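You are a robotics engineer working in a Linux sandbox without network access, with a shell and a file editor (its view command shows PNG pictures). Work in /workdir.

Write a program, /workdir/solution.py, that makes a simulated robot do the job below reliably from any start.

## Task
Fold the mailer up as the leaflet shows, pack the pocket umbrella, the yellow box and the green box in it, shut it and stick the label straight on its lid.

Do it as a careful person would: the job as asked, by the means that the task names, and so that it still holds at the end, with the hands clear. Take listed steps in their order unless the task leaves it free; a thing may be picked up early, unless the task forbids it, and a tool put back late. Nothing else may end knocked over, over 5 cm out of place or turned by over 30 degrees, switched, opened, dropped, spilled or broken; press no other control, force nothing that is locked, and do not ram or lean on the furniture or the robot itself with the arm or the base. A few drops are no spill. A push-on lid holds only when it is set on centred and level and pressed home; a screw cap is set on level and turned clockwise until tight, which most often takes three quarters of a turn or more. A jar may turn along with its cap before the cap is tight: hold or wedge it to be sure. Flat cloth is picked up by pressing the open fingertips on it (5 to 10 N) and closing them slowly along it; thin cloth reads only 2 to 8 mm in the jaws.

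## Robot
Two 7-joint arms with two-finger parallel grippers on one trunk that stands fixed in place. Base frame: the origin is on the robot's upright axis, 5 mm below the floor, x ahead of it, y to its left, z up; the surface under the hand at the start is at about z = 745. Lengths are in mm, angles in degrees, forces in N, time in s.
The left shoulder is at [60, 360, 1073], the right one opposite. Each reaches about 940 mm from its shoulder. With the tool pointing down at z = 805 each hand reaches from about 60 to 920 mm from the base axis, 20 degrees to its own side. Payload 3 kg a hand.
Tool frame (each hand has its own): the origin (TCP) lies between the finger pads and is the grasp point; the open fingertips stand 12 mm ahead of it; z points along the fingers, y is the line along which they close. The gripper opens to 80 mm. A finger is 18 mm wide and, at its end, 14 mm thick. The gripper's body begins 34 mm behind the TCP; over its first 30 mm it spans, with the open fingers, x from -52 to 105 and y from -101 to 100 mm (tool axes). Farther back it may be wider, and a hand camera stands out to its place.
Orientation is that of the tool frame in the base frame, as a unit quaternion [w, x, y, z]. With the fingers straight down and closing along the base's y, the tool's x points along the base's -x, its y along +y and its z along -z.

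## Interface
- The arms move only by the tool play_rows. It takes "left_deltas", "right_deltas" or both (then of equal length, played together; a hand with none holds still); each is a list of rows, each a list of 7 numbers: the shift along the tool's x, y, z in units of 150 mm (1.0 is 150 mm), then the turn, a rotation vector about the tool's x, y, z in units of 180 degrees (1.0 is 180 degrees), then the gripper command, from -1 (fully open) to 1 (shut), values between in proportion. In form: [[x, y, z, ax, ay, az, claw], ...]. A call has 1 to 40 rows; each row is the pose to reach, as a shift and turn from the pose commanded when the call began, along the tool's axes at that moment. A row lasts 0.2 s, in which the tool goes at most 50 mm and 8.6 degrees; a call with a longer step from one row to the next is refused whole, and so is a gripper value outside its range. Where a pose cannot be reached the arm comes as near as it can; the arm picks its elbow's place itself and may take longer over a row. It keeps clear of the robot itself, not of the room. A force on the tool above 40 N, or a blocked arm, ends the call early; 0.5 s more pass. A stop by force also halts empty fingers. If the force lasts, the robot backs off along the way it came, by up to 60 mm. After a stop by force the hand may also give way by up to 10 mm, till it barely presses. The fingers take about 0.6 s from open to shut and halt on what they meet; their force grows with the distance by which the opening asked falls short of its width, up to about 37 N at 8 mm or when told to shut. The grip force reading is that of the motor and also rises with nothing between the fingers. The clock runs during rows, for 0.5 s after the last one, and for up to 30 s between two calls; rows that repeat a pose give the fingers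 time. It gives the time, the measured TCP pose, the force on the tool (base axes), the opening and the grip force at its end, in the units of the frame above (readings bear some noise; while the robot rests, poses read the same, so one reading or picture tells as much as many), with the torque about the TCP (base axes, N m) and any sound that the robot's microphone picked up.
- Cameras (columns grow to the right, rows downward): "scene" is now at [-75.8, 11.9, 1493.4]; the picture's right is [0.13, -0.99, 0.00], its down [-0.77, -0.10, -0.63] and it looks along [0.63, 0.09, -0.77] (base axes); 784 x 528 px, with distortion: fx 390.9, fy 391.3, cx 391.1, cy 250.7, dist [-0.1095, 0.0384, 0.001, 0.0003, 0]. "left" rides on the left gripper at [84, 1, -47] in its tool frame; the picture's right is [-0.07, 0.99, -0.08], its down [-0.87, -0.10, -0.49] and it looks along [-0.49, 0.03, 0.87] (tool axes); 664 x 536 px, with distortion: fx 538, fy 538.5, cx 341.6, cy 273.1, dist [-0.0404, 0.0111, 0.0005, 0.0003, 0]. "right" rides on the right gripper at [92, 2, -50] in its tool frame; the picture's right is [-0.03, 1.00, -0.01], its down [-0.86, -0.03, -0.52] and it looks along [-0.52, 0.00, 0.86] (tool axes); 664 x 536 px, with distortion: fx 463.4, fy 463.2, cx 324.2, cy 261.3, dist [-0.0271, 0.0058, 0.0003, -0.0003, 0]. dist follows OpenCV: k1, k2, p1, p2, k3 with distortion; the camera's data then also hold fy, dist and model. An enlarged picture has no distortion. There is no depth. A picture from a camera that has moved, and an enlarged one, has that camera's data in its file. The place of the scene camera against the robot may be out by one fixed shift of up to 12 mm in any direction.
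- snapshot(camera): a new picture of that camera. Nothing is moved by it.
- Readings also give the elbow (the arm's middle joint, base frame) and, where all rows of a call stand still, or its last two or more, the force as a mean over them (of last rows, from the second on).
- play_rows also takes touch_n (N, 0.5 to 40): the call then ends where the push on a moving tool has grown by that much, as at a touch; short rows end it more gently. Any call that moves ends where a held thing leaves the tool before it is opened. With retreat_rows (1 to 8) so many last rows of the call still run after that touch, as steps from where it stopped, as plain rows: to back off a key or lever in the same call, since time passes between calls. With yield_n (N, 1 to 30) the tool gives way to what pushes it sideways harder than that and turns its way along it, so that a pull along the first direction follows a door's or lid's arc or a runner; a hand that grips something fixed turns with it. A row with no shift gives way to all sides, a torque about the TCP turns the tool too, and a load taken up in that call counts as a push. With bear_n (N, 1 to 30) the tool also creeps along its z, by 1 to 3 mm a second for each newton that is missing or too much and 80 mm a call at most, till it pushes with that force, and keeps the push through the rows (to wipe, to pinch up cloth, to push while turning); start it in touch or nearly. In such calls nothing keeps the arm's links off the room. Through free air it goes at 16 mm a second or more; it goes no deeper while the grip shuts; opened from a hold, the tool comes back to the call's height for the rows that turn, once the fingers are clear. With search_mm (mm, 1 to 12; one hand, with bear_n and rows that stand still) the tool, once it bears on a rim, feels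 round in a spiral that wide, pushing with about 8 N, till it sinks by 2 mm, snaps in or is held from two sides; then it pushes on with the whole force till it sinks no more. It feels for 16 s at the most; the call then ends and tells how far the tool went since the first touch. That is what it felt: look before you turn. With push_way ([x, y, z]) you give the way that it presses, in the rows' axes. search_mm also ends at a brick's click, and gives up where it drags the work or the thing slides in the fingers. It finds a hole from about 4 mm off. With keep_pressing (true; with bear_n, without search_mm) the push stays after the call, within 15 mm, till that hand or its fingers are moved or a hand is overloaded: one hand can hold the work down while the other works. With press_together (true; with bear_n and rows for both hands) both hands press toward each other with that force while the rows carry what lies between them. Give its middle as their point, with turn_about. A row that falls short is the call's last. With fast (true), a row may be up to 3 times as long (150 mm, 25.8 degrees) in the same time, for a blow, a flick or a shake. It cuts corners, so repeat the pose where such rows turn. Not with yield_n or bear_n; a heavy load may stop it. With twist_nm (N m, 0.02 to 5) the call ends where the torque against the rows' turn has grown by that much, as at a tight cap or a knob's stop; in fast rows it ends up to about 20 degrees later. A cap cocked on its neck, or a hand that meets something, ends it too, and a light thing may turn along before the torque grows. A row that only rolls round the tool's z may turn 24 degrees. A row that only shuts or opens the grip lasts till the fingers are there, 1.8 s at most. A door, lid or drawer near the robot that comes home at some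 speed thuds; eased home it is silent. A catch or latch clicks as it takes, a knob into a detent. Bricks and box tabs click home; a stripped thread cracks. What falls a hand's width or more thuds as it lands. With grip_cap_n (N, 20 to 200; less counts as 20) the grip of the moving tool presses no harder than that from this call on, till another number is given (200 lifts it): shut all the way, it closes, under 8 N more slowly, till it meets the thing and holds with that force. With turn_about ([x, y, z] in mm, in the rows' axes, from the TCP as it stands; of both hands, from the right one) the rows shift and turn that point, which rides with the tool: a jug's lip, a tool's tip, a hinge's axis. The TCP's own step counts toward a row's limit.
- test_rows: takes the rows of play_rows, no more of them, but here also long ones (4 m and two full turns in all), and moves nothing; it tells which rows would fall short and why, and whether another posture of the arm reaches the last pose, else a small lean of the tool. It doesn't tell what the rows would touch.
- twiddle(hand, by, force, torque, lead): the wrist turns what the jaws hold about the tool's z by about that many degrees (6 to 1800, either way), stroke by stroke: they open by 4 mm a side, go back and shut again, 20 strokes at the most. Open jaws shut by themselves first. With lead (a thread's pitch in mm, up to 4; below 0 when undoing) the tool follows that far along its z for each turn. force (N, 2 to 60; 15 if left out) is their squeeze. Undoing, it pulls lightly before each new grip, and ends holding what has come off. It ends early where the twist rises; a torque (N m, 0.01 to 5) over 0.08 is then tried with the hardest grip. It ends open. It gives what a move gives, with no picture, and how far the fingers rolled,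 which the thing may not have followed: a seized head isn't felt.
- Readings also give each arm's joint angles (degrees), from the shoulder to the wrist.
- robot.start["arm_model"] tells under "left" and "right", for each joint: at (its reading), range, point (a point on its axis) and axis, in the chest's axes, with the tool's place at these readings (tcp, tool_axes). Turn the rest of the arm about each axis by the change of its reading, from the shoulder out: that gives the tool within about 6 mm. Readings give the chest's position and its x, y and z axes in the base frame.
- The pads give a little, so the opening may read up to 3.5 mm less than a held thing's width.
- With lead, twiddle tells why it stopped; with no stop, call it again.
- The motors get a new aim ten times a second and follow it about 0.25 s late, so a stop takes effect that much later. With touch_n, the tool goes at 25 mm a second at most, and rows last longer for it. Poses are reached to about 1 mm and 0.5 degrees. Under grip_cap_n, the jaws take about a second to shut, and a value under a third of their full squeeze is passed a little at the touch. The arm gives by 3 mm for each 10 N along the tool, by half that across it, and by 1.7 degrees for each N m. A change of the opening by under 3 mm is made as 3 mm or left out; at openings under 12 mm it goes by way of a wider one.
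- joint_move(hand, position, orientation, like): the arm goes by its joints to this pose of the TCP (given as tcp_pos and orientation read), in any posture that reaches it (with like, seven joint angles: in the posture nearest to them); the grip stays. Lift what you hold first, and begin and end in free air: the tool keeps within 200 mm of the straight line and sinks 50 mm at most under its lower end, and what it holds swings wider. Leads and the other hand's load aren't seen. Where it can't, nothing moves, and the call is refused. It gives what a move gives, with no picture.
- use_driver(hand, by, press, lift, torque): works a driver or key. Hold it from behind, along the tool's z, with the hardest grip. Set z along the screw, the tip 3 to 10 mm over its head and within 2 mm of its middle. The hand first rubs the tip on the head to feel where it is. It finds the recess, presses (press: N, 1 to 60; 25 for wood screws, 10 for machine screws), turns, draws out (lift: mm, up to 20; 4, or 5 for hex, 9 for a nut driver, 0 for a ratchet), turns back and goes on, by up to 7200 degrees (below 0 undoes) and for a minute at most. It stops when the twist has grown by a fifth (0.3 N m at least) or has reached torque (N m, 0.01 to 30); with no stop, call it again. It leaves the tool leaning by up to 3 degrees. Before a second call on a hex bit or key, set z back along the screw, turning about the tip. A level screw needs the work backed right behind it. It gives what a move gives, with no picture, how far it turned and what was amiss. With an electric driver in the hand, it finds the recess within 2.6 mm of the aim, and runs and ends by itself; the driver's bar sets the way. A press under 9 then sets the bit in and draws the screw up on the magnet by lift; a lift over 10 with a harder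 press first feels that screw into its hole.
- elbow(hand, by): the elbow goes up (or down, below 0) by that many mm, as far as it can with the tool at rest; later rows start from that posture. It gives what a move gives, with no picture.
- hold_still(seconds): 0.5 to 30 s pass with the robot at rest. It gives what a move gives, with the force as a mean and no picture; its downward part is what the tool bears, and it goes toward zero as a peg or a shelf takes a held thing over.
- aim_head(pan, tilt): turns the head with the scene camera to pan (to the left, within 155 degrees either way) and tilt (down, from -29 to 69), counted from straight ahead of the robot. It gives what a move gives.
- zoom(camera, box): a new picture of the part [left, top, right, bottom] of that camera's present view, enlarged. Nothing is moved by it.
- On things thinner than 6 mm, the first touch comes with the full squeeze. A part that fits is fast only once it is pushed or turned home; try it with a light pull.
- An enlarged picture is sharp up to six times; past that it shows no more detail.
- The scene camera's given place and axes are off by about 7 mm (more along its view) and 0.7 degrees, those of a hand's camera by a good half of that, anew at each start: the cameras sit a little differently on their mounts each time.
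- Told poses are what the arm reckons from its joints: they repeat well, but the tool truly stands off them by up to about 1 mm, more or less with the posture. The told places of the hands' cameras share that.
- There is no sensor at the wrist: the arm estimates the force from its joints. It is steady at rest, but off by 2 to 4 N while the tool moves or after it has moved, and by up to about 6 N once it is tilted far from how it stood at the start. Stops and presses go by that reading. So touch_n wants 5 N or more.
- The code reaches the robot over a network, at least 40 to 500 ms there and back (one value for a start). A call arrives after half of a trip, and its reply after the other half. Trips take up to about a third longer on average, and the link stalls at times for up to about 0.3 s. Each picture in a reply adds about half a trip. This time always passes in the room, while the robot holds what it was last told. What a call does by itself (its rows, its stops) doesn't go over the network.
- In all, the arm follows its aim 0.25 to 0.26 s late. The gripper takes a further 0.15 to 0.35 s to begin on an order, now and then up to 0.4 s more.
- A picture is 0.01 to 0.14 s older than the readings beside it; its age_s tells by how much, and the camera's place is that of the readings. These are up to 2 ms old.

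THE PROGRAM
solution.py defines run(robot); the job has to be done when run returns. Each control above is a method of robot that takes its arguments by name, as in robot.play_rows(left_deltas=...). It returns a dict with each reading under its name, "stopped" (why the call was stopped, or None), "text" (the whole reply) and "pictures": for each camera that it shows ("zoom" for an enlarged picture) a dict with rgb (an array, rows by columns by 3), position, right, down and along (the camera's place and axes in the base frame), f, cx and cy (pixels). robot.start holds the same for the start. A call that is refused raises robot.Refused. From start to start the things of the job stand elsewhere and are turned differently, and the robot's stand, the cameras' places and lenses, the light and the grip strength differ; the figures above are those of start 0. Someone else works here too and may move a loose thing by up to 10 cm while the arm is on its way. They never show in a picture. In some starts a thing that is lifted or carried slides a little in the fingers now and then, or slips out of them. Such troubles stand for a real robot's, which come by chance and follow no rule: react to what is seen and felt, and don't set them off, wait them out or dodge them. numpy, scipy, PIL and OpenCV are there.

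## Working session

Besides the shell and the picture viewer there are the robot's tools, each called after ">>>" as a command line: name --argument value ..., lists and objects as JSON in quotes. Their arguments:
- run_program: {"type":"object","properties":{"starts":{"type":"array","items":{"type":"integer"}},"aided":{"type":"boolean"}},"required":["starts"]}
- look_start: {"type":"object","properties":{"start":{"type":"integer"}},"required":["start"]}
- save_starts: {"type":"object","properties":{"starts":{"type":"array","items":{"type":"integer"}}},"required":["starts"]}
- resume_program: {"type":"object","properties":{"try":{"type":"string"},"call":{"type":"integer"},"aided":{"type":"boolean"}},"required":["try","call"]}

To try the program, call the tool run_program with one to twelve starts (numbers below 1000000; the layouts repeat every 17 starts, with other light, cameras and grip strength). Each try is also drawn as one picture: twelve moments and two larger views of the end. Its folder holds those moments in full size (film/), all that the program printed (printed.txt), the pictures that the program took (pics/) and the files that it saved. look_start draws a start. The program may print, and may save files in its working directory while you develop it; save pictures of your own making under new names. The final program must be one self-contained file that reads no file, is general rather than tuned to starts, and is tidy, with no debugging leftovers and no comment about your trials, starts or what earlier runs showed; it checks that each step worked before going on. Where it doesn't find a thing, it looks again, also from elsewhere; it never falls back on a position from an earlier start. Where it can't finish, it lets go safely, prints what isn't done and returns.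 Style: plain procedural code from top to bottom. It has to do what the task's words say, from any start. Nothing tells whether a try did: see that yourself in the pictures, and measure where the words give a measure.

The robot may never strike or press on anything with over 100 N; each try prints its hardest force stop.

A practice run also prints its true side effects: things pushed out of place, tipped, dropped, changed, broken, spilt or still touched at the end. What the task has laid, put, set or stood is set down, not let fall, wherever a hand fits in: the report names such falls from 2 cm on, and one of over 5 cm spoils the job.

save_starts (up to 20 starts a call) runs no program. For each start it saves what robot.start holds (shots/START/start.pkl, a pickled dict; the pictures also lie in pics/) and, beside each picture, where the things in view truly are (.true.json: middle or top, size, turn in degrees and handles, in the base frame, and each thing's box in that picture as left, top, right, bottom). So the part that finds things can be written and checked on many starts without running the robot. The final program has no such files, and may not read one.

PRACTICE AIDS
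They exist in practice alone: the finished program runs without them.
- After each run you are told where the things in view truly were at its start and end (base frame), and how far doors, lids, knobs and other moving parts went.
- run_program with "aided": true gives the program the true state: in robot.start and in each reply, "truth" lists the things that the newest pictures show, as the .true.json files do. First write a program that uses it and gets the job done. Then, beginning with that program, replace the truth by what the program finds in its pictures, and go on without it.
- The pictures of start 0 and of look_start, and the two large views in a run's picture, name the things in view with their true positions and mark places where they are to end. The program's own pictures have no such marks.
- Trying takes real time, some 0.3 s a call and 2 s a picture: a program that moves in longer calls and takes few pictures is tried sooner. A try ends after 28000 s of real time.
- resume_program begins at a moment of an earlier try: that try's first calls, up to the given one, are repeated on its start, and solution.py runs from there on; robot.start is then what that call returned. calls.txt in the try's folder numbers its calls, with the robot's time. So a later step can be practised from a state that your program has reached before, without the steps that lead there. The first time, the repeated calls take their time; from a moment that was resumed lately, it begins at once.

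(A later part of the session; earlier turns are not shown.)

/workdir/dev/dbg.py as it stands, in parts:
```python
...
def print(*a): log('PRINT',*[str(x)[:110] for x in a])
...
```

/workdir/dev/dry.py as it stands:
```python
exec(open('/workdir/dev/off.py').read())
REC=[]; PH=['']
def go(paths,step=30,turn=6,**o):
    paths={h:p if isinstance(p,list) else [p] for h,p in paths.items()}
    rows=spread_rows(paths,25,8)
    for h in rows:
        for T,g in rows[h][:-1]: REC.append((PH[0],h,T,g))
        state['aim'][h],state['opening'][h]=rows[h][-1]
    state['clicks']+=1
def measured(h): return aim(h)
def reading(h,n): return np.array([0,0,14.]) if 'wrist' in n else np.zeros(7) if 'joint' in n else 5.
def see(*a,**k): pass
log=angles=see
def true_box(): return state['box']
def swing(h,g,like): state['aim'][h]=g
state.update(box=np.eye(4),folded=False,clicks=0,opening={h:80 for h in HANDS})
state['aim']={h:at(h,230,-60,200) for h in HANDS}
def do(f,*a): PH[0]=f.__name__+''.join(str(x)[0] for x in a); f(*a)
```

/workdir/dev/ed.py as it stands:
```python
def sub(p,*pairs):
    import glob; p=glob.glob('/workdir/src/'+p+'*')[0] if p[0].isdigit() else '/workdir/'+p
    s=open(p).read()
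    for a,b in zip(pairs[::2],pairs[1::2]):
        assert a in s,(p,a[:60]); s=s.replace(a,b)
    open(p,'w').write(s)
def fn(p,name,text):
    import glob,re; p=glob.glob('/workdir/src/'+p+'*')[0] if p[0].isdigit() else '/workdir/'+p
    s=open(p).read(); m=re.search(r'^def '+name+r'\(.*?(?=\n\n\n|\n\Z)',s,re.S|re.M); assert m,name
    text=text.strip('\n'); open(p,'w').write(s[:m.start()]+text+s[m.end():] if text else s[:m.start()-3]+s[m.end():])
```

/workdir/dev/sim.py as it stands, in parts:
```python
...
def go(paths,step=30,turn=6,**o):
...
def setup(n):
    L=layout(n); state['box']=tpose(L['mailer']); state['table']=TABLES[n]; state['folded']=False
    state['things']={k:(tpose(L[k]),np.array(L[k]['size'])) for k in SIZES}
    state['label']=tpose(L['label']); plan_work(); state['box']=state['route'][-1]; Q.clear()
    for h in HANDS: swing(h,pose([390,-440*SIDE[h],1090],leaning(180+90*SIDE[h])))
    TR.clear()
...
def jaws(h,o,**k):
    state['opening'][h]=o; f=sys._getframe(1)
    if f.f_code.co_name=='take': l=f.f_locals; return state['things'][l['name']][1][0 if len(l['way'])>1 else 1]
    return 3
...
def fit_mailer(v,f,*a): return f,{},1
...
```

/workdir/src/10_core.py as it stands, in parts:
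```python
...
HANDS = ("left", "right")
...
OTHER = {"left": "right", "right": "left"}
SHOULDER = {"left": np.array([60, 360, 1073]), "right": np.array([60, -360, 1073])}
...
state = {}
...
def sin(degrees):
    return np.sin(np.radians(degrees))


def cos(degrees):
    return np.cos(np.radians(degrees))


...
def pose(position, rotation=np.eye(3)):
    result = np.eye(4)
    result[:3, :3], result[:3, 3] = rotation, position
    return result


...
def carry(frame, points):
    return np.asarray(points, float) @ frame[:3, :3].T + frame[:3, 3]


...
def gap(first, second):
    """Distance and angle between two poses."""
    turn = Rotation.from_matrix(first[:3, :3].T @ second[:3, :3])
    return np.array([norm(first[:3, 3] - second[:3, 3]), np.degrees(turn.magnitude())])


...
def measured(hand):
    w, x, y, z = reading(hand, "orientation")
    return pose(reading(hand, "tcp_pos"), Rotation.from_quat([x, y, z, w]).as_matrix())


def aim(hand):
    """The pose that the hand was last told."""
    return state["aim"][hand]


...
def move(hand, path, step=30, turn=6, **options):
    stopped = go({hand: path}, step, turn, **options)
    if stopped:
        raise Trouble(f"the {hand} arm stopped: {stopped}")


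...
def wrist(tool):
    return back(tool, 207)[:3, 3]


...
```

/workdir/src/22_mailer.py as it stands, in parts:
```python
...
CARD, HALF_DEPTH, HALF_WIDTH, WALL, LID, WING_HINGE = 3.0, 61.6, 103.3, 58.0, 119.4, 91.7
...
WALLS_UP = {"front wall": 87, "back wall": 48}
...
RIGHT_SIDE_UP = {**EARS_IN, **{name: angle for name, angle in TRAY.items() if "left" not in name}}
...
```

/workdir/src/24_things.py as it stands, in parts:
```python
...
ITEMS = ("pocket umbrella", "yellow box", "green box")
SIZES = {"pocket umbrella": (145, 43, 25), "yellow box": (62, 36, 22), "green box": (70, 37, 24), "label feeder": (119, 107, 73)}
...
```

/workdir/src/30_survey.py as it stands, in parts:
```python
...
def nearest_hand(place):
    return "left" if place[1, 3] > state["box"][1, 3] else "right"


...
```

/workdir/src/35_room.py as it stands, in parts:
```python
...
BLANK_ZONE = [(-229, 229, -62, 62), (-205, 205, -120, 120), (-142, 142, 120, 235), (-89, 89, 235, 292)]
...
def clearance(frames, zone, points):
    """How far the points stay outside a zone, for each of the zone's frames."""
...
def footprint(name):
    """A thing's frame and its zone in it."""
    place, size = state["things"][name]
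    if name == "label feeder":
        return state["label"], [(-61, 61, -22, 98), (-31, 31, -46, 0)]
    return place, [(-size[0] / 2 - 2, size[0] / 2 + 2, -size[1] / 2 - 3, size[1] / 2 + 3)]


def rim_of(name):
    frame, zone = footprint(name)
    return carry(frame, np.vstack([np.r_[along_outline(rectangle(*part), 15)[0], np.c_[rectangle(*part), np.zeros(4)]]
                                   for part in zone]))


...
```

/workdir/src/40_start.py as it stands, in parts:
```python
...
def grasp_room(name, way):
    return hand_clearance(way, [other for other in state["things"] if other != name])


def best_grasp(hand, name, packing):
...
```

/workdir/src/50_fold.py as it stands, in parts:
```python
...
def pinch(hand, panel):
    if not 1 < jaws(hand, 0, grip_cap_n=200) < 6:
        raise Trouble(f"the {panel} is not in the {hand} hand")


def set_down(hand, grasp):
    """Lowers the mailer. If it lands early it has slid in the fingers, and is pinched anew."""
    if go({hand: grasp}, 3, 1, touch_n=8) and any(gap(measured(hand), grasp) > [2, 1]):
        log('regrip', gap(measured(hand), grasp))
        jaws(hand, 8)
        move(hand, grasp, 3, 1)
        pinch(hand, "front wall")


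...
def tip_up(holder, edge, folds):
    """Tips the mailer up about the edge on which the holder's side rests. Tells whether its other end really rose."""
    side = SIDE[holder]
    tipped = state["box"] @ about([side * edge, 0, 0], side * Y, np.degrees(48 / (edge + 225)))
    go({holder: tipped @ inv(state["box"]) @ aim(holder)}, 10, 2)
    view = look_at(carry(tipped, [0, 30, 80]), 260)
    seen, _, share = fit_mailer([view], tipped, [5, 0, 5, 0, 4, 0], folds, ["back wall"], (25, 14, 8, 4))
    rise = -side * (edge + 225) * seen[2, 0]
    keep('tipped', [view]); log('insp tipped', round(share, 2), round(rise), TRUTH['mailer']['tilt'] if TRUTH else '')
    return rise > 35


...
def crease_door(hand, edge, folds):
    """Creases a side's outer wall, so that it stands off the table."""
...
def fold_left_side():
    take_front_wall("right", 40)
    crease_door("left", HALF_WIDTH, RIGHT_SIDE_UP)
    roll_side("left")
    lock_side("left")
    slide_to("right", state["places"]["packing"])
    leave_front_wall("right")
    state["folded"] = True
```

```bash
cd /workdir && python3 - <<'E'
exec(open('/workdir/dev/ed.py').read())
sub('50','''    seen, _, share = fit_mailer([view], tipped, [5, 0, 5, 0, 4, 0], folds, ["back wall"], (25, 14, 8, 4))
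    rise = -side * (edge + 225) * seen[2, 0]
''','''    seen = fit_mailer([view], tipped, [5, 0, 5, 5, 4, 0], folds, list(WALLS_UP), (25, 14, 8, 4))[0]
    rise = carry(inv(state["box"]) @ seen, [-225 * side, -15, 0])[2]
''',"round(share, 2), round(rise)","round(rise)","rise > 35","rise > 32")
fn('50','set_down','''
def set_down(hand, grasp):
    """Lowers the mailer by touch, since it may have slid in the fingers."""
    go({hand: grasp}, 3, 1, touch_n=8)
    log('insp down', gap(measured(hand), grasp))
''')
sub('50','''    crease_door("left", HALF_WIDTH, RIGHT_SIDE_UP)
''','''    grasp = aim("right")
    crease_door("left", HALF_WIDTH, RIGHT_SIDE_UP)
    if gap(aim("right"), grasp)[0] > 3:
        jaws("right", 12)
        move("right", grasp, 3)
        pinch("right", "front wall")
''')
E
cd dev; cat > t58.py <<'E'
exec(open('sim.py').read())
from multiprocessing import Pool
def job(n):
    out=[]; setup(n); B=state['route'][0]; tot=0
    for name in ITEMS:
        P,S=state['things'][name]
        for a,r in product(range(0,360,45),(55,85)):
            state['things'][name]=pose([r*cos(a),r*sin(a),0])@P,S; rim=rim_of(name); loc=carry(inv(state['table']),rim)
            if loc[:,0].min()<0 or abs(loc[:,1]).max()>600 or clearance(B,BLANK_ZONE,rim)[0]<0 or min(clearance(*footprint(o),rim)[0] for o in SIZES if o!=name)<0: continue
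            tot+=1
            h=nearest_hand(state['things'][name][0]); g={k:best_grasp(k,name,False) for k in HANDS}
            if g[h][0]>g[OTHER[h]][0]+45: h=OTHER[h]
            def d(k): 
                w=g[k][2]; return f"{k[0]} c{g[k][0]:.0f} room{grasp_room(name,w):.0f} tcp{norm((w[0][:3,3]-SHOULDER[k])[:2]):.0f} wr{norm(wrist(w[0])-SHOULDER[k]):.0f}"
            if g[h][0]>60 or h!=nearest_hand(state['things'][name][0]): out.append(f"  {name[:3]} {state['things'][name][0][:2,3].astype(int)} -> {d(h)} | {d(OTHER[h])}")
        state['things'][name]=P,S
    return n,tot,out
with Pool(2) as p:
    for n,tot,out in p.imap(job,range(17)): print(n,tot,len(out)); print(*out,sep='\n') if out else 0
E
OMP_NUM_THREADS=1 python3 t58.py
```

```text
0 35 1
  yel [ 563 -252] -> r c71 room23 tcp507 wr438 | l c77 room25 tcp786 wr683
1 34 0
2 36 1
  gre [ 438 -345] -> r c84 room11 tcp375 wr370 | l c70 room20 tcp790 wr727
3 30 0
4 25 0
5 30 0
6 26 1
  yel [ 526 -306] -> r c69 room8 tcp467 wr493 | l c70 room30 tcp808 wr746
7 32 0
8 29 0
9 38 0
10 26 1
  gre [ 340 -230] -> r c62 room17 tcp299 wr315 | l c24 room18 tcp651 wr622
11 40 0
12 32 2
  gre [ 485 -317] -> r c75 room26 tcp426 wr413 | l c75 room11 tcp792 wr766
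  gre [ 447 -411] -> r c74 room10 tcp381 wr360 | l c75 room18 tcp854 wr738
13 43 0
14 43 2
  yel [ 414 -439] -> r c177 room4 tcp362 wr365 | l c382 room24 tcp872 wr822
  yel [ 436 -461] -> r c114 room9 tcp399 wr485 | l c545 room12 tcp900 wr848
15 22 0
16 30 0
```

```bash
cd /workdir; wc -l src/*.py; cat src/10_core.py; cat src/40_start.py
```

```text
  249 src/10_core.py
  118 src/20_camera.py
  143 src/22_mailer.py
  158 src/24_things.py
  114 src/30_survey.py
  115 src/35_room.py
  189 src/40_start.py
  283 src/50_fold.py
   79 src/60_pack.py
  136 src/70_shut.py
   97 src/80_label.py
   30 src/90_job.py
 1711 total
import re
from contextlib import suppress
from itertools import product

import cv2
import numpy as np
from numpy.linalg import inv, norm
from scipy.ndimage import gaussian_filter1d
from scipy.optimize import least_squares
from scipy.spatial.transform import Rotation

X, Y, Z = np.eye(3)
HANDS = ("left", "right")
SIDE = {"left": -1, "right": 1}
OTHER = {"left": "right", "right": "left"}
SHOULDER = {"left": np.array([60, 360, 1073]), "right": np.array([60, -360, 1073])}
SLIPPED = "held thing left"

state = {}


class Trouble(Exception):
    """A step did not work."""


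# ---------------------------------------------------------------- poses

def sin(degrees):
    return np.sin(np.radians(degrees))


def cos(degrees):
    return np.cos(np.radians(degrees))


def wrap(degrees, period=360):
    return (degrees + period / 2) % period - period / 2


def unit(vector):
    return np.asarray(vector, float) / norm(vector)


def heading(vector):
    return np.degrees(np.arctan2(vector[1], vector[0]))


def rot(axis, degrees):
    return Rotation.from_rotvec(unit(axis) * np.radians(degrees)).as_matrix()


def axes(z, x):
    """The rotation with this z axis and the x axis nearest to x."""
    z = unit(z)
    x = unit(x - z * np.dot(x, z))
    return np.column_stack([x, np.cross(z, x), z])


def pose(position, rotation=np.eye(3)):
    result = np.eye(4)
    result[:3, :3], result[:3, 3] = rotation, position
    return result


def about(point, axis, degrees):
    """The motion that turns about a line."""
    turn = rot(axis, degrees)
    return pose(point - turn @ point, turn)


def carry(frame, points):
    return np.asarray(points, float) @ frame[:3, :3].T + frame[:3, 3]


def up(frame, height):
    return pose([0, 0, height]) @ frame


def back(frame, distance):
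    """A tool pose drawn back along its fingers."""
    return frame @ pose([0, 0, -distance])


def tip(rotation, place, y=0, x=0, z=12):
    """The tool pose that puts the tool's point (x, y, z) at a place."""
    return pose(place - rotation @ [x, y, z], rotation)


def between(first, second, part):
    turn = Rotation.from_matrix(first[:3, :3].T @ second[:3, :3]).as_rotvec()
    return pose(first[:3, 3] * (1 - part) + second[:3, 3] * part,
                first[:3, :3] @ Rotation.from_rotvec(turn * part).as_matrix())


def gap(first, second):
    """Distance and angle between two poses."""
    turn = Rotation.from_matrix(first[:3, :3].T @ second[:3, :3])
    return np.array([norm(first[:3, 3] - second[:3, 3]), np.degrees(turn.magnitude())])


# ---------------------------------------------------------------- moving the arms

def reading(hand, name):
    return np.array(state["readings"][f"{hand}_{name}"], float)


def measured(hand):
    w, x, y, z = reading(hand, "orientation")
    return pose(reading(hand, "tcp_pos"), Rotation.from_quat([x, y, z, w]).as_matrix())


def aim(hand):
    """The pose that the hand was last told."""
    return state["aim"][hand]


def begin(robot):
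    state.update(robot=robot, clicks=0, readings=robot.hold_still(seconds=0.5), table=pose(745 * Z), things={},
                 folded=False, mount={camera: np.eye(4) for camera in ("scene", *HANDS)})
    state["aim"] = {hand: measured(hand) for hand in HANDS}
    state["opening"] = {hand: float(reading(hand, "grip_width")) for hand in HANDS}


def spread_rows(paths, step, turn):
    """Cuts the hands' waypoints into rows of (pose, opening) that keep in step."""
    rows = {hand: [(aim(hand), state["opening"][hand])] for hand in paths}
    for index in range(max(map(len, paths.values()))):
        legs = {}
        for hand, path in paths.items():
            goal = path[min(index, len(path) - 1)]
            legs[hand] = rows[hand][-1] + (goal if isinstance(goal, tuple) else (goal, rows[hand][-1][1]))
        count = int(max(max(gap(leg[0], leg[2]) / [step, turn]) for leg in legs.values()) * 0.999) + 1
        for hand, (start, was, goal, opening) in legs.items():
            rows[hand] += [(between(start, goal, part), was + (opening - was) * part)
                           for part in np.arange(1, count + 1) / count]
    return {hand: found[1:] + found[-1:] for hand, found in rows.items()}


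def go(paths, step=30, turn=6, **options):
    """Moves hands through waypoints: poses or (pose, opening). Returns why it stopped, or None."""
    rows = spread_rows({hand: path if isinstance(path, list) else [path] for hand, path in paths.items()}, step, turn)
    while any(rows.values()):
        deltas = {}
        for hand in rows:
            moves = [(inv(aim(hand)) @ goal, opening) for goal, opening in rows[hand][:40]]
            deltas[hand + "_deltas"] = [
                np.r_[move[:3, 3] / 150, Rotation.from_matrix(move[:3, :3]).as_rotvec() / np.pi,
                      np.clip(1 - opening / 40, -1, 1)].tolist() for move, opening in moves]
        reply = state["readings"] = state["robot"].play_rows(**deltas, **options)
        state["clicks"] += reply["text"].count("click")
        stop_row = re.search(r"row (\d+)", reply["stopped"] or "")
        played = int(stop_row[1]) if stop_row else 40
        for hand in rows:
            state["aim"][hand], state["opening"][hand] = rows[hand][:played][-1]
            rows[hand] = rows[hand][played:]
        if reply["stopped"]:
            state["aim"] = {hand: measured(hand) for hand in HANDS}
            # Card that slides out from between open fingers ends a call as well, and does no harm.
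            if SLIPPED not in reply["stopped"] or not all(state["opening"][hand] for hand in rows):
                return reply["stopped"]
            rows = spread_rows(rows, step, turn)
        elif "out of reach" in reply["text"]:
            short = [hand for hand in rows if any(gap(aim(hand), measured(hand)) > [6, 4])]
            state["aim"].update({hand: measured(hand) for hand in short})
            if short:
                return "out of reach"
    return None


def jaws(hand, opening, **options):
    go({hand: (aim(hand), opening)}, **options)
    return float(reading(hand, "grip_width"))


def twist(hand, tool):
    """How far a hand is turned about its fingers from the middle of its range."""
    return wrap(heading(tool[:3, 0]) - heading(tool[:3, 3] - SHOULDER[hand]) - 180 - 45 * SIDE[hand])


def swing(hand, goal, swivel=0):
    """Takes the arm by its joints to a pose, with its elbow up and its forearm turned by about a swivel."""
    like = [SIDE[hand] * heading(goal[:3, 3] - SHOULDER[hand]), 0, 0, 140, swivel, 40, -45 - swivel - SIDE[hand] * twist(hand, goal)]
    x, y, z, w = Rotation.from_matrix(goal[:3, :3]).as_quat().tolist()
    state["readings"] = state["robot"].joint_move(
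        hand=hand, position=goal[:3, 3].tolist(), orientation=[w, x, y, z], like=[float(angle) for angle in like])
    state["aim"][hand] = measured(hand)


def raise_elbow(hand):
    state["readings"] = state["robot"].elbow(hand=hand, by=150)


def bear(hand, force):
    """Presses straight down with this force."""
    for attempt in range(4):
        error = reading(hand, "wrist_force") - [0, 0, force]
        if attempt and max(abs(error)) < 3:
            break
        go({hand: pose(np.clip(error * [0.25, 0.25, 0.3], -6, 6)) @ aim(hand)}, step=2)


def settle(hand):
    """A free hand stands where it was told to."""
    state["aim"][hand] = measured(hand)


def move(hand, path, step=30, turn=6, **options):
    stopped = go({hand: path}, step, turn, **options)
    if stopped:
        raise Trouble(f"the {hand} arm stopped: {stopped}")


def both(paths, step=20, turn=6):
    stopped = go(paths, step, turn)
    if stopped:
        raise Trouble(f"the arms stopped: {stopped}")


def glide(hand, path, step=40):
    """Moves through free air."""
    move(hand, path, step, 8)
    goal = aim(hand)
    if any(gap(goal, measured(hand)) > [2, 1]):
        state["readings"] = state["robot"].hold_still(seconds=0.5)
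        settle(hand)
        move(hand, goal)


def leaning(camera, along_x=0, along_y=0):
    """Fingers down, the hand camera toward a heading, the wrist leant toward x and y."""
    lean = np.hypot(along_x, along_y)
    upright = axes(-Z, [cos(camera), sin(camera), 0])
    return rot([-along_y, along_x, 0], lean) @ upright if lean else upright


def wrist(tool):
    return back(tool, 207)[:3, 3]


def crowding(hand, tool):
    """The level direction from the shoulder to the wrist, and by how much the wrist is too near to rise straight up."""
    outward = (wrist(tool) - SHOULDER[hand]) * [1, 1, 0]
    return unit(outward), max(380 - norm(outward), 0)


def above(hand, tool, height):
    """A pose higher up; close to the shoulder it leans outward, to stay in reach."""
    outward, lack = crowding(hand, tool)
    return pose(tool[:3, 3] + height * Z, rot(np.cross(Z, outward), min(lack / 3.5, height / 3, 30)) @ tool[:3, :3])


# ---------------------------------------------------------------- taking things up

def grasps(name, packing):
    """The ways to take an item, as (effort, opening, waypoints): along or across it, upright or leaning."""
    place, size = state["things"][name]
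    is_box = name != "pocket umbrella"
    for quarter, lean in product(range(4), [0] if packing else [0, 20, 35, 47, -15]):
        camera = heading(place[:3, 0]) + 90 * quarter
        upright, leant = leaning(camera), leaning(camera) @ rot(Y, lean)
        middle = place[:3, 3] + max(8 * is_box, 4 + 7 * abs(sin(lean))) * Z
        if quarter % 2 and is_box:
            # One finger first slides the box a little, so that the other is sure to pass its far end.
            for finger in (-40, 40):
                tilted, along = rot(upright[:, 0], np.copysign(17, finger)) @ leant, upright[:, 1] * np.sign(finger)
                end = middle + along * size[0] / 2
                yield 30 + abs(lean), 80, [tip(tilted, end + 8 * along, finger), tip(tilted, end - 3 * along, finger),
                                           tip(leant, end - 3 * along, finger), tip(leant, middle - 3 * along)]
        elif quarter % 2 == 0 and not (is_box and packing):
            for shift, turn in [(10, 0)] if packing else product((0, -15, 15) + (-50, 50) * (not is_box), (0, -20, 20)):
                yield (abs(lean) + abs(shift) + 2 * abs(turn), min(size[1] + 34 + abs(turn), 80),
                       [tip(rot(Z, turn) @ leant, middle + shift * upright[:, 0])])


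def grasp_room(name, way):
    return hand_clearance(way, [other for other in state["things"] if other != name])


def best_grasp(hand, name, packing):
    def cost(effort, way):
        turned, strained = abs(twist(hand, way[0])), strain(hand, wrist(way[0]))
        return (effort + 0.1 * turned + 10 * max(turned - 130, 0) + 0.1 * strained + 2 * max(strained - 70, 0)
                + 25 * max(9 - grasp_room(name, way), 0))

    return min(((cost(effort, way), opening, way) for effort, opening, way in grasps(name, packing)), key=lambda grasp: grasp[0])


def turn_to(hand, goal):
    """Waypoints to a pose that turn the hand the way its wrist allows."""
    start = aim(hand)
    halfway = between(start, goal, 0.5)
    if abs(twist(hand, goal) - twist(hand, start)) > 120:
        halfway = pose(halfway[:3, 3], leaning(0))
        halfway = pose(halfway[:3, 3], leaning((twist(hand, start) + twist(hand, goal)) / 2 - twist(hand, halfway)))
    return [halfway, goal]


def take(hand, name, packing):
    """Looks at an item from close by, grips it, and tells how wide the grip is."""
    for attempt in range(4):
        expected = state["things"][name][0][:3, 3]
        _, opening, way = best_grasp(hand, name, packing)
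        swing(hand, above(hand, pose(expected, leaning(heading(way[-1][:3, 0]))) @ pose(35 * X), 165))
        jaws(hand, 80)
        views = [look(hand), look_at(expected, 130)]
        place, size = state["things"][name] = fit_thing(views, name, expected) or fit_thing(views[:1], name, expected) or find(name, [hand])
        moved = norm(place[:3, 3] - expected)
        if moved > 25:
            continue
        check_item(name, views)
        _, opening, way = best_grasp(hand, name, packing)
        if grasp_room(name, way) < 3:
            raise Trouble(f"the hand has no room at the {name}")
        glide(hand, turn_to(hand, above(hand, way[0], 100)) + [(above(hand, way[0], 55), opening)])
        view = look(hand)
        if lies_there(view, name) or (attempt > 1 and moved < 3):
            if not (go({hand: [up(way[0], 25), way[0]]}, 6, touch_n=12) or go({hand: way}, 6, 3)):
                width = jaws(hand, 0, grip_cap_n=20)
                if abs(width - size[0 if len(way) > 1 else 1]) < 10:
                    return width
                jaws(hand, opening)
        else:
            keep('moved', [view])
        log('again', name)
        glide(hand, [up(aim(hand), 30), above(hand, way[0], 150)])
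    raise Trouble(f"the {name} could not be taken up")


def lift_over(hand, name, goal):
    """Waypoints that carry an item to above a pose, as low as the feeder allows."""
    line = np.linspace(aim(hand)[:3, 3], goal[:3, 3], 20)
    height = 42 if clearance(*footprint("label feeder"), line)[0] > state["things"][name][1][0] / 2 + 30 else 95
    return [above(hand, tool, height) for tool in [aim(hand)] + turn_to(hand, goal)]


def park(name, turning):
    hand = nearest_hand(state["things"][name][0])
    if turning and best_grasp(hand, name, False)[0] > best_grasp(OTHER[hand], name, False)[0] + 45:
        hand = OTHER[hand]
    withdraw(OTHER[hand])
    width = take(hand, name, False)
    place, size = state["things"][name]
    spot = parking_place(hand, name, turning)
    goal = spot @ inv(place) @ aim(hand)
    move(hand, lift_over(hand, name, goal) + [up(goal, 12)], 25)
    go({hand: up(goal, 0.5)}, 4, touch_n=8)
    jaws(hand, min(width + 20, 80))
    glide(hand, [up(aim(hand), 30), above(hand, aim(hand), 130)])
    state["things"][name] = spot, size


def clear_room():
    queue = list(ITEMS[::-1])
    for attempt in range(9):
        blocking = [name for name in queue if room_for(name, state["things"][name][0], True) < 5]
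        if not blocking:
            return
        try:
            park(blocking[0], True)
        except Trouble as trouble:
            print(f"Trying again: {trouble}.")
            let_go()
            # What has slipped may lie on its neighbours and goes first; what could not be taken waits for them.
            queue.sort(key=lambda name: (name == blocking[0]) != (SLIPPED in str(trouble)))
            with suppress(Trouble):
                find(blocking[0])
    raise Trouble(f"the {blocking[0]} could not be moved out of the way")


# ---------------------------------------------------------------- turning the blank

def in_corner(corner, quarter, clear=0):
    """The shut fingers standing in the corner between an ear and a side wall, in the mailer's frame."""
    half = np.array([9, 13.8] if quarter % 2 == 0 else [13.8, 9])
    return tip(leaning(90 * quarter), np.r_[corner * ([160.5, 64.5] + half + clear), 1.3])


def best_stand(hand, corner, route):
    """For how many poses of a route the hand can stand in a corner, with what margin, and turned by how many quarters."""
    stands = []
    for quarter in range(4):
        pairs = [[frame @ in_corner(corner, quarter, clear) for clear in (0, 7)] for frame in route]
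        turned, strained, room = np.transpose([(abs(twist(hand, pair[0])), strain(hand, wrist(pair[0])),
                                                hand_clearance(pair, ["label feeder"])) for pair in pairs])
        margins = np.minimum(np.minimum(155 - turned, 30) - strained / 5, room - 5)
        count = np.argmax(np.r_[margins < 0, True])
        stands.append((count, margins[:count].min(initial=30) - turned[:count].max(initial=0) / 20, quarter))
    return max(stands)


def plan_stroke(route):
    """The longest first part of a route that two fingers can follow, and each hand's corner and turn."""
    strokes = []
    for corner in np.array([(1, 1), (1, -1), (-1, 1), (-1, -1)]):
        slants = np.array([abs(wrap(heading(frame[:2, :2] @ (corner * [170, 75])) + 90)) for frame in route])
        for limit, worth in ((72, 1), (95, 0.2)):
            if slants[0] <= limit:
                part = route[:np.argmax(np.r_[slants > limit, True])]
                counts, margins, quarters = zip(*[best_stand(hand, corner * SIDE[hand], part) for hand in HANDS])
                strokes.append((worth * min(counts) + sum(margins) / 100, route[:min(counts)],
                                {hand: (corner * SIDE[hand], quarter) for hand, quarter in zip(HANDS, quarters)}))
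    _, part, stands = max(strokes, key=lambda stroke: stroke[0])
    if not part:
        raise Trouble("the hands have no room at the blank")
    return part, stands


def push_blank(route):
    """Slides the blank between two fingers in opposite corners."""
    def stand(hand, frame, clear=0, height=0):
        return up(frame @ in_corner(*stands[hand], clear), height)

    route, stands = plan_stroke(route)
    for hand in HANDS:
        swing(hand, above(hand, stand(hand, route[0], 7), 130))
    both({hand: (above(hand, stand(hand, route[0], 7), 30), 0) for hand in HANDS})
    if not (go({hand: [stand(hand, route[0], 7, 8), stand(hand, route[0], 6), stand(hand, route[0])] for hand in HANDS}, 4)
            or go({hand: [stand(hand, frame) for frame in route] for hand in HANDS}, 15)):
        go({hand: [stand(hand, route[-1], 2), stand(hand, route[-1], 3, 8)] for hand in HANDS})
    go({hand: above(hand, aim(hand), 20) for hand in HANDS}, 7)


def turn_blank():
    for attempt in range(7):
        withdraw(*HANDS)
        state["box"], share = find_blank()
        check_box("blank", share)
        if share < 0.45:
            raise Trouble("the flat mailer was lost from sight")
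        route = blank_route()
        aside, _, _, turn = flat_numbers(inv(route[-1]) @ state["box"])
        overhang = -carry(inv(state["table"]) @ state["box"], [75, -120, 0])[0]
        if 12 < overhang < 32 and abs(aside) < 25 and abs(turn) < 5:
            return
        slack = np.array([2, 7, 0, 1])
        lag = np.clip(flat_numbers(inv(route[-4]) @ route[-1]), -slack, slack)
        push_blank(route + [route[-1] @ flat_pose(*lag)])
    raise Trouble("the blank could not be turned")
```

```bash
cd /workdir; cat src/60_pack.py src/90_job.py; cat dev/dbg.py dev/e28.py dev/mk dev/final dev/ed.py
```

```text
# ---------------------------------------------------------------- packing

def in_tray(hand, v, w, lean):
    """The fingertips on the mailer's middle line, closing along it, the wrist leant to the front."""
    return state["box"] @ tip(leaning(270 + 90 * SIDE[hand], 0, -lean), np.array([10 * SIDE[hand], v, w]))


def bring(hand, name, camera):
    """Carries the held item to the tray's front corner, clear of the lid."""
    v, w = (inv(state["box"]) @ aim(hand))[1:3, 3]
    beside = at(hand, 270, min(v, 0), w, camera)
    move(hand, lift_over(hand, name, beside) + [at(hand, 220, -55, 100, camera)], 25)


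def pack_umbrella(hand):
    """Lays the umbrella in the tray, which bends the lid back, and pushes it to the back wall."""
    take_front_wall(OTHER[hand], 40)
    width = take(hand, "pocket umbrella", True)
    bring(hand, "pocket umbrella", 360)
    move(hand, in_tray(hand, -50, 85, 8))
    move(hand, [in_tray(hand, 10, 76, 8), in_tray(hand, 10, 22, 5)], 10)
    see("umb")
    jaws(hand, width + 7)
    move(hand, [in_tray(hand, 10, 50, 8), (in_tray(hand, -10, 70, 8), 40)], 10)
    jaws(hand, 0)
    move(hand, [in_tray(hand, *key) for key in ((-29, 45, 0), (-29, 25, 0), (-23, 21, 0), (44 - width, 21, 4))], 4)
    glide(hand, [in_tray(hand, -25, 50, 8), in_tray(hand, -50, 100, 8), at(hand, 230, -60, 115, 360)], 20)
    leave_front_wall(OTHER[hand])
    see("umb")


def pack_box(hand, name, side):
    """Lays a small box in a front corner of the tray."""
    length = take(hand, name, True)
    slant = leaning(270, -15 * side)
    over = [state["box"] @ tip(slant, np.array([side * u, -28, w]), side * length / 2) for u, w in
            ((68 - length, 85), (76 - length, 40), (78 - length, 15))]
    bring(hand, name, 300)
    move(hand, over[0])
    go({hand: over[1:]}, 5, touch_n=15)
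    jaws(hand, length + 6)
    glide(hand, over[1::-1] + [at(hand, 230, -60, 115, 300)], 20)
    see("box")


def left_behind(name):
    """Whether an item still shows on the table near its last place."""
    found = fit_thing([look("scene")], name, state["things"][name][0][:3, 3])
    return found and clearance(state["box"], TRAY_ZONE, found[0][None, :3, 3])[0] > 10


def pack():
    for attempt in range(10):
        withdraw(*HANDS)
        inside = locate_mailer({**TRAY, "lid": -15}, ["lid"])[1]
        for name in inside:
            if name in state["things"] and not left_behind(name):
                del state["things"][name]
        missing = [name for name in ITEMS if name in state["things"]]
        if not missing:
            items()
            return
        name = missing[0]
        hand = nearest_hand(find(name)[0])
        taken = [np.sign(inside[other]) for other in ITEMS[1:] if other in inside and other not in missing]
        try:
            cost, _, way = best_grasp(hand, name, True)
            if grasp_room(name, way) < 6 or cost > 150 and room_for(name, state["things"][name][0], False) < -10:
                park(name, False)
            elif name == "pocket umbrella":
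                pack_umbrella(hand)
            else:
                pack_box(hand, name, -(taken + [SIDE[hand]])[0])
        except Trouble as trouble:
            print(f"Trying again: {trouble}.")
            let_go()
    raise Trouble(f"the {name} could not be packed")


# ---------------------------------------------------------------- the job

def survey():
    withdraw(*HANDS)
    calibrate()
    check_box("cal")
    for name in SIZES:
        find(name)
    feeder = state["things"]["label feeder"]
    state["label"] = label_on_feeder([look_at(feeder[0][:3, 3] + 60 * Z, 130)], feeder)[0]
    plan_work()


def run(robot):
    steps = [(survey, "find the things"), (clear_room, "make room"), (turn_blank, "turn the blank"),
             (raise_walls, "raise the front and back walls"), (fold_all_ears, "fold the ears in"),
             (fold_right_side, "fold the right side"), (fold_left_side, "fold the left side"),
             (pack, "pack the items"), (shut, "shut the lid"),
             (lay_label, "lay the label on the lid"), (press_label, "press the label on")]
    begin(robot)
    for index, (step, _) in enumerate(steps):
        try:
            step()
        except (Trouble, robot.Refused) as trouble:
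            print(f"Stopped: {trouble}. Not done: {', '.join(name for _, name in steps[index:])}.")
            let_go()
            return
    print("The mailer is folded, packed, shut and labelled.")

# ======== debug
import pickle, sys
from PIL import Image
LOG=open('log.txt','w')
def log(*a): LOG.write(' '.join(map(str,a))+'\n'); LOG.flush()
np.set_printoptions(precision=1,suppress=True,linewidth=200)
TRUTH={}; DBG={'n':0,'verbose':True,'k':0}
class Spy:
    def __init__(s,r): s.r=r; s.start=r.start; s.Refused=r.Refused
    def __getattr__(s,n):
        def f(**k):
            DBG['n']+=1; r=getattr(s.r,n)(**k); note(r)
            if n in('play_rows','joint_move'): DBG['text']=r['text']
            return r
        return f
def note(r):
    for t in r.get('truth') or []: TRUTH[t['name']]=t
_begin=begin
def begin(robot):
    _begin(Spy(robot)); note(robot.start)
    for h in HANDS:
        if reading(h,'finger_force')>8: state['opening'][h]=0
_go=go; RANGE=np.array(pickle.load(open('/workdir/shots/0/start.pkl','rb'))['arm_model']['right']['range'])
def go(paths,*a,**k):
    goal={h:(p[-1] if isinstance(p,list) else p) for h,p in paths.items()}; goal={h:(g[0] if isinstance(g,tuple) else g) for h,g in goal.items()}
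    s=_go(paths,*a,**k); r=state['readings']; f=sys._getframe(1)
    while f.f_code.co_name in('move','glide','jaws','both'): f=f.f_back
    extra=[l[-170:] for l in DBG['text'].split('\n') if not l.startswith(('heard: click','time_s','left_','right_','left joints','right joints','chest','head','stop'))]
    for h in paths:
        q=reading(h,'joint angles'); m=np.minimum(q-RANGE[:,0],RANGE[:,1]-q)
        if m.min()<4 and DBG.get('lim')!=(f.f_code.co_name,h,m.argmin()): DBG['lim']=(f.f_code.co_name,h,m.argmin()); LOG.write(f"<{DBG['n']} {f.f_code.co_name} {h[0]}j{m.argmin()+1}={q[m.argmin()]:.0f}> ")
    if (DBG['verbose'] and f.f_code.co_name not in('bear',)) or extra or (s and 'touch_n' not in k):
        log(f" #{DBG['n']} {f.f_code.co_name}",*[f"{h[0]} e{gap(measured(h),goal[h])} F{np.round(reading(h,'wrist_force')).astype(int)} g{r[h+'_grip_width']}"+(str(reading(h,'joint angles').astype(int)) if s or DBG.get('q') else '') for h in paths],(s or '').replace('the force on the tool passed its limit','force')[:50],extra or '')
    return s
def _proj(c,P):
    P=np.asarray(P,float)-c['position']; z=P@c['along']; x=P@c['right']/z; y=P@c['down']/z
    if c.get('dist') is not None:
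        k1,k2,p1,p2,k3=c['dist']; r2=x*x+y*y; g=1+r2*(k1+r2*(k2+r2*k3)); x,y=x*g,y*g
    return np.array([c['cx']+c['f']*x,c['cy']+c['f']*y])
SHORT={'front wall':'f','back wall':'b','lid':'lid','tuck flap':'flap','front ear':'fe','back ear':'be','outer wall':'H1','wall top':'H2','inner wall':'H3','lid wing':'w'}
def short(n):
    n=n[7:]
    for s in('left ','right '):
        if n.startswith(s): return SHORT.get(n[len(s):],n)+s[0].upper()
    return SHORT.get(n,n)
def see(name,M=None,half=230,cam='scene'):
    R=state['robot']; M=state['box'] if M is None else M
    if name in DBG.get('skip',()): return
    if cam=='scene':
        if 'scene' not in DBG: DBG['scene']=R.snapshot(camera='scene')['pictures']['scene']
        c=DBG['scene']; P=M[:3,3]+[0,0,60]; p=_proj(c,P); w=half*c['f']/((P-c['position'])@c['along'])
        r=R.zoom(camera='scene',box=[int(b) for b in(max(0,p[0]-w),max(0,p[1]-w*.67),min(783,p[0]+w),min(527,p[1]+w*.67))])
    else: r=R.snapshot(camera=cam)
    c=list(r['pictures'].values())[0]; DBG['k']+=1; name='%02d%s'%(DBG['k'],name); T=r.get('truth') or []
    log(f"#{DBG['n']} pic",name,' '.join(f"{short(t['name'])}={t['now']:.1f}" for t in sorted(T,key=lambda t:t['name']) if 'now' in t and abs(t['now'])>1.5 and not(DBG.get('late') and 88<t['now']<91 and short(t['name'])[:2] not in('li','fl','wL','wR'))),*[('at',flat_numbers(inv(state['box'])@true_box())[[0,1,3]].round().astype(int).tolist(),t['tilt']) for t in T if t['name']=='mailer'])
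    DBG['k']-=1; keep(name[2:],[view_of(c,cam)])
def true_box():
    t=TRUTH['mailer']; return pose([*t['centre'][:2],t['foot_top_z'][0]],rot(Z,t['yaw']))
def ang(n): return TRUTH['mailer '+n]['now']
# ======== experiment
def guard(f):
    def run(robot):
        try: f(robot)
        except Exception as e:
            import traceback; log('EXC',repr(e)[:300],[(t.name,t.lineno) for t in traceback.extract_tb(e.__traceback__)[1:]]); see('exc',state['box'],400)
    return run
def angles(name,M):
    R=state['robot']; T={}
    for cam in('left','right','scene'):
        for t in R.snapshot(camera=cam).get('truth') or []: T[t['name']]=t
    log(f"#{DBG['n']} ang",name,' '.join(f"{short(n)}={t['now']:.1f}" for n,t in sorted(T.items()) if 'now' in t and abs(t['now'])>1.5 and not(DBG.get('late') and 88<t['now']<91 and short(t['name'])[:2] not in('li','fl','wL','wR'))),[(t['centre'],t['yaw'],t['tilt']) for t in T.values() if t['name']=='mailer'])
def true_item(name):
    t=TRUTH[name]; return pose([*t['centre'][:2],t['foot_top_z'][0]],rot(Z,t['yaw'])),np.array(t['size'])
def items():
    if not TRUTH: return
    M=true_box()
    log('  items',*[f"{n[:6]} {carry(inv(M),TRUTH[n]['centre'])} y{wrap(TRUTH[n]['yaw']-TRUTH['mailer']['yaw'],180):.0f} t{TRUTH[n]['tilt']}" for n in('pocket umbrella','yellow box','green box')])
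def keep(name,views):
    DBG['k']+=1
    for i,view in enumerate(views):
        v=dict(view); v['tone']=np.round(np.exp(v['tone'])-6).astype('u1'); v['state']={k:x for k,x in state.items() if k not in('robot','scene')}
        pickle.dump((v,state['readings'],dict(TRUTH)),open('%02d%s%d.view'%(DBG['k'],name,i),'wb')); Image.fromarray(v['tone']).save('%02d%s%d.png'%(DBG['k'],name,i))
def check_item(name,views):
    if name in TRUTH:
        p,s=state['things'][name]; P,S=true_item(name); e=(p-P)[:2,3]; t=wrap(heading(p[:3,0])-heading(P[:3,0]),180)
        if norm(e)>(8 if name[0]=='p' else 5) or abs(t)>4 or max(abs(s-S))>8.5: keep(name[:5],views); log(f"#{DBG['n']}",name[:6],'err',e,round(t,1),s-S)
def check_box(name,share=0,folds={}):
    if name=='locate' and not DBG.get('loc') and share>.55 and (not TRUTH or max(abs(flat_numbers(inv(true_box())@state['box'])))<3): return
    log(f"#{DBG['n']}",name,flat_numbers(state['box']).round()[[0,1,3]],round(share,2),'err',flat_numbers(inv(true_box())@state['box']) if TRUTH else '',*[f"{k}={v:.0f}/{TRUTH.get('mailer '+k.replace('wing','lid wing').replace('flap','tuck flap'),{}).get('now')}" for k,v in folds.items()])
def check_label(L=None,share=0):
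    t=TRUTH.get('label'); T=flat_pose(*t['centre'],t['yaw']) if t else None
    log(f"#{DBG['n']} label",*(['on box',flat_numbers(inv(true_box())@T),t['tilt'],t['foot_top_z']] if t else []),*([round(share,2),'err',flat_numbers(inv(T if t else state['box'])@L)] if L is not None else []))
def dump(name):
    LOG.write(f"[{DBG['n']} {name}] "); LOG.flush(); pickle.dump({k:x for k,x in state.items() if k not in('robot','readings')},open(name+'.state','wb'))
def restore(run,name):
    import glob; s=pickle.load(open(glob.glob(f'/workdir/runs/{run}*/{name}.state')[0],'rb')); state.update(s)
def steps(*fs):
    for f in fs: f(); dump(f.__name__)
def brief(name,cams=('scene',),want=None):
    T={}
    for cam in cams:
        for t in state['robot'].snapshot(camera=cam).get('truth') or []: T[t['name']]=t
    d={short(n):t['now'] for n,t in sorted(T.items()) if 'now' in t}
    if 'mailer lid' in T and 'b' not in d:
        p=carry(inv(true_box()),T['mailer lid']['centre']); d['b']=np.degrees(np.arctan2(p[2]-1.5,p[1]-61.6))-T['mailer lid']['now']/2
    log(f"#{DBG['n']}",name,' '.join(f"{k}={v:.1f}" for k,v in d.items() if (k in want.split() if want else abs(v)>1.5)),*[h[0]+str(np.round(reading(h,'wrist_force')@state['box'][:3,:3]).astype(int)) for h in HANDS],flat_numbers(inv(state['box'])@true_box())[[0,1,3]].round().astype(int))
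ALL='survey clear_room turn_blank raise_walls fold_all_ears fold_right_side fold_left_side pack shut lay_label press_label'.split()
def resume(robot,run,name,**k):
    begin(robot); a=state['aim'],state['opening']; restore(run,name); DBG.update(verbose=False,late=1); DBG.update(k); DBG['n']+=1
    if max(gap(aim(h),a[0][h])[0] for h in HANDS)>12: state['aim'],state['opening']=a
def rest(name,last=None): steps(*[globals()[n] for n in ALL[ALL.index(name)+1:ALL.index(last)+1 if last else None]])
def print(*a): log('PRINT',*[str(x)[:110] for x in a])
def check_pinch(h='right'):
    T={t['name']:t for t in state['robot'].snapshot(camera=h).get('truth') or []}
    if 'mailer front wall' in T: log('insp pinch',carry(inv(measured(h)),T['mailer front wall']['centre']),reading(h,'wrist_force'),reading(h,'grip_width'),[round(T[n]['now']) for n in('mailer front wall','mailer back wall') if n in T])
def adopt(folds={}):
    state['scene']=look('scene'); T=state['box']=true_box(); v=look_at(carry(T,[0,30,80]),260)
    F,_,s=fit_mailer([v],T,[15,15,0,0,0,3],folds,(),(25,14,8,4)); state['mount']['scene']=inv(v['told'])@T@inv(F)@v['told']
def run(robot):
    begin(robot); DBG.update(verbose=False,late=1,skip=('ramp','slid','ears','roll','rock','shut','lock','wing','umb','box','door','fork','tuck','press','lower','straddle'))
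    steps(*[globals()[n] for n in ALL])
#!/bin/bash
cd /workdir; cat src/*.py dev/dbg.py dev/$1.py > solution.py; echo "run=guard(run)" >> solution.py; python3 -m py_compile solution.py
#!/usr/bin/env python3
import glob,re
t=''.join(open(f).read() for f in sorted(glob.glob('/workdir/src/*.py')))
t=''.join(l for l in t.splitlines(True) if not re.match(r'\s*(see|log|keep|items|check_pinch|check_item|check_box|check_label|brief)\(|\s*state\["debug"\]',l))
t=re.sub(r'\n( +)else:\n(?!\1 )','\n',t)
open('/workdir/solution.py','w').write(t); compile(t,'solution.py','exec')
def sub(p,*pairs):
    import glob; p=glob.glob('/workdir/src/'+p+'*')[0] if p[0].isdigit() else '/workdir/'+p
    s=open(p).read()
    for a,b in zip(pairs[::2],pairs[1::2]):
        assert a in s,(p,a[:60]); s=s.replace(a,b)
    open(p,'w').write(s)
def fn(p,name,text):
    import glob,re; p=glob.glob('/workdir/src/'+p+'*')[0] if p[0].isdigit() else '/workdir/'+p
    s=open(p).read(); m=re.search(r'^def '+name+r'\(.*?(?=\n\n\n|\n\Z)',s,re.S|re.M); assert m,name
    text=text.strip('\n'); open(p,'w').write(s[:m.start()]+text+s[m.end():] if text else s[:m.start()-3]+s[m.end():])
```

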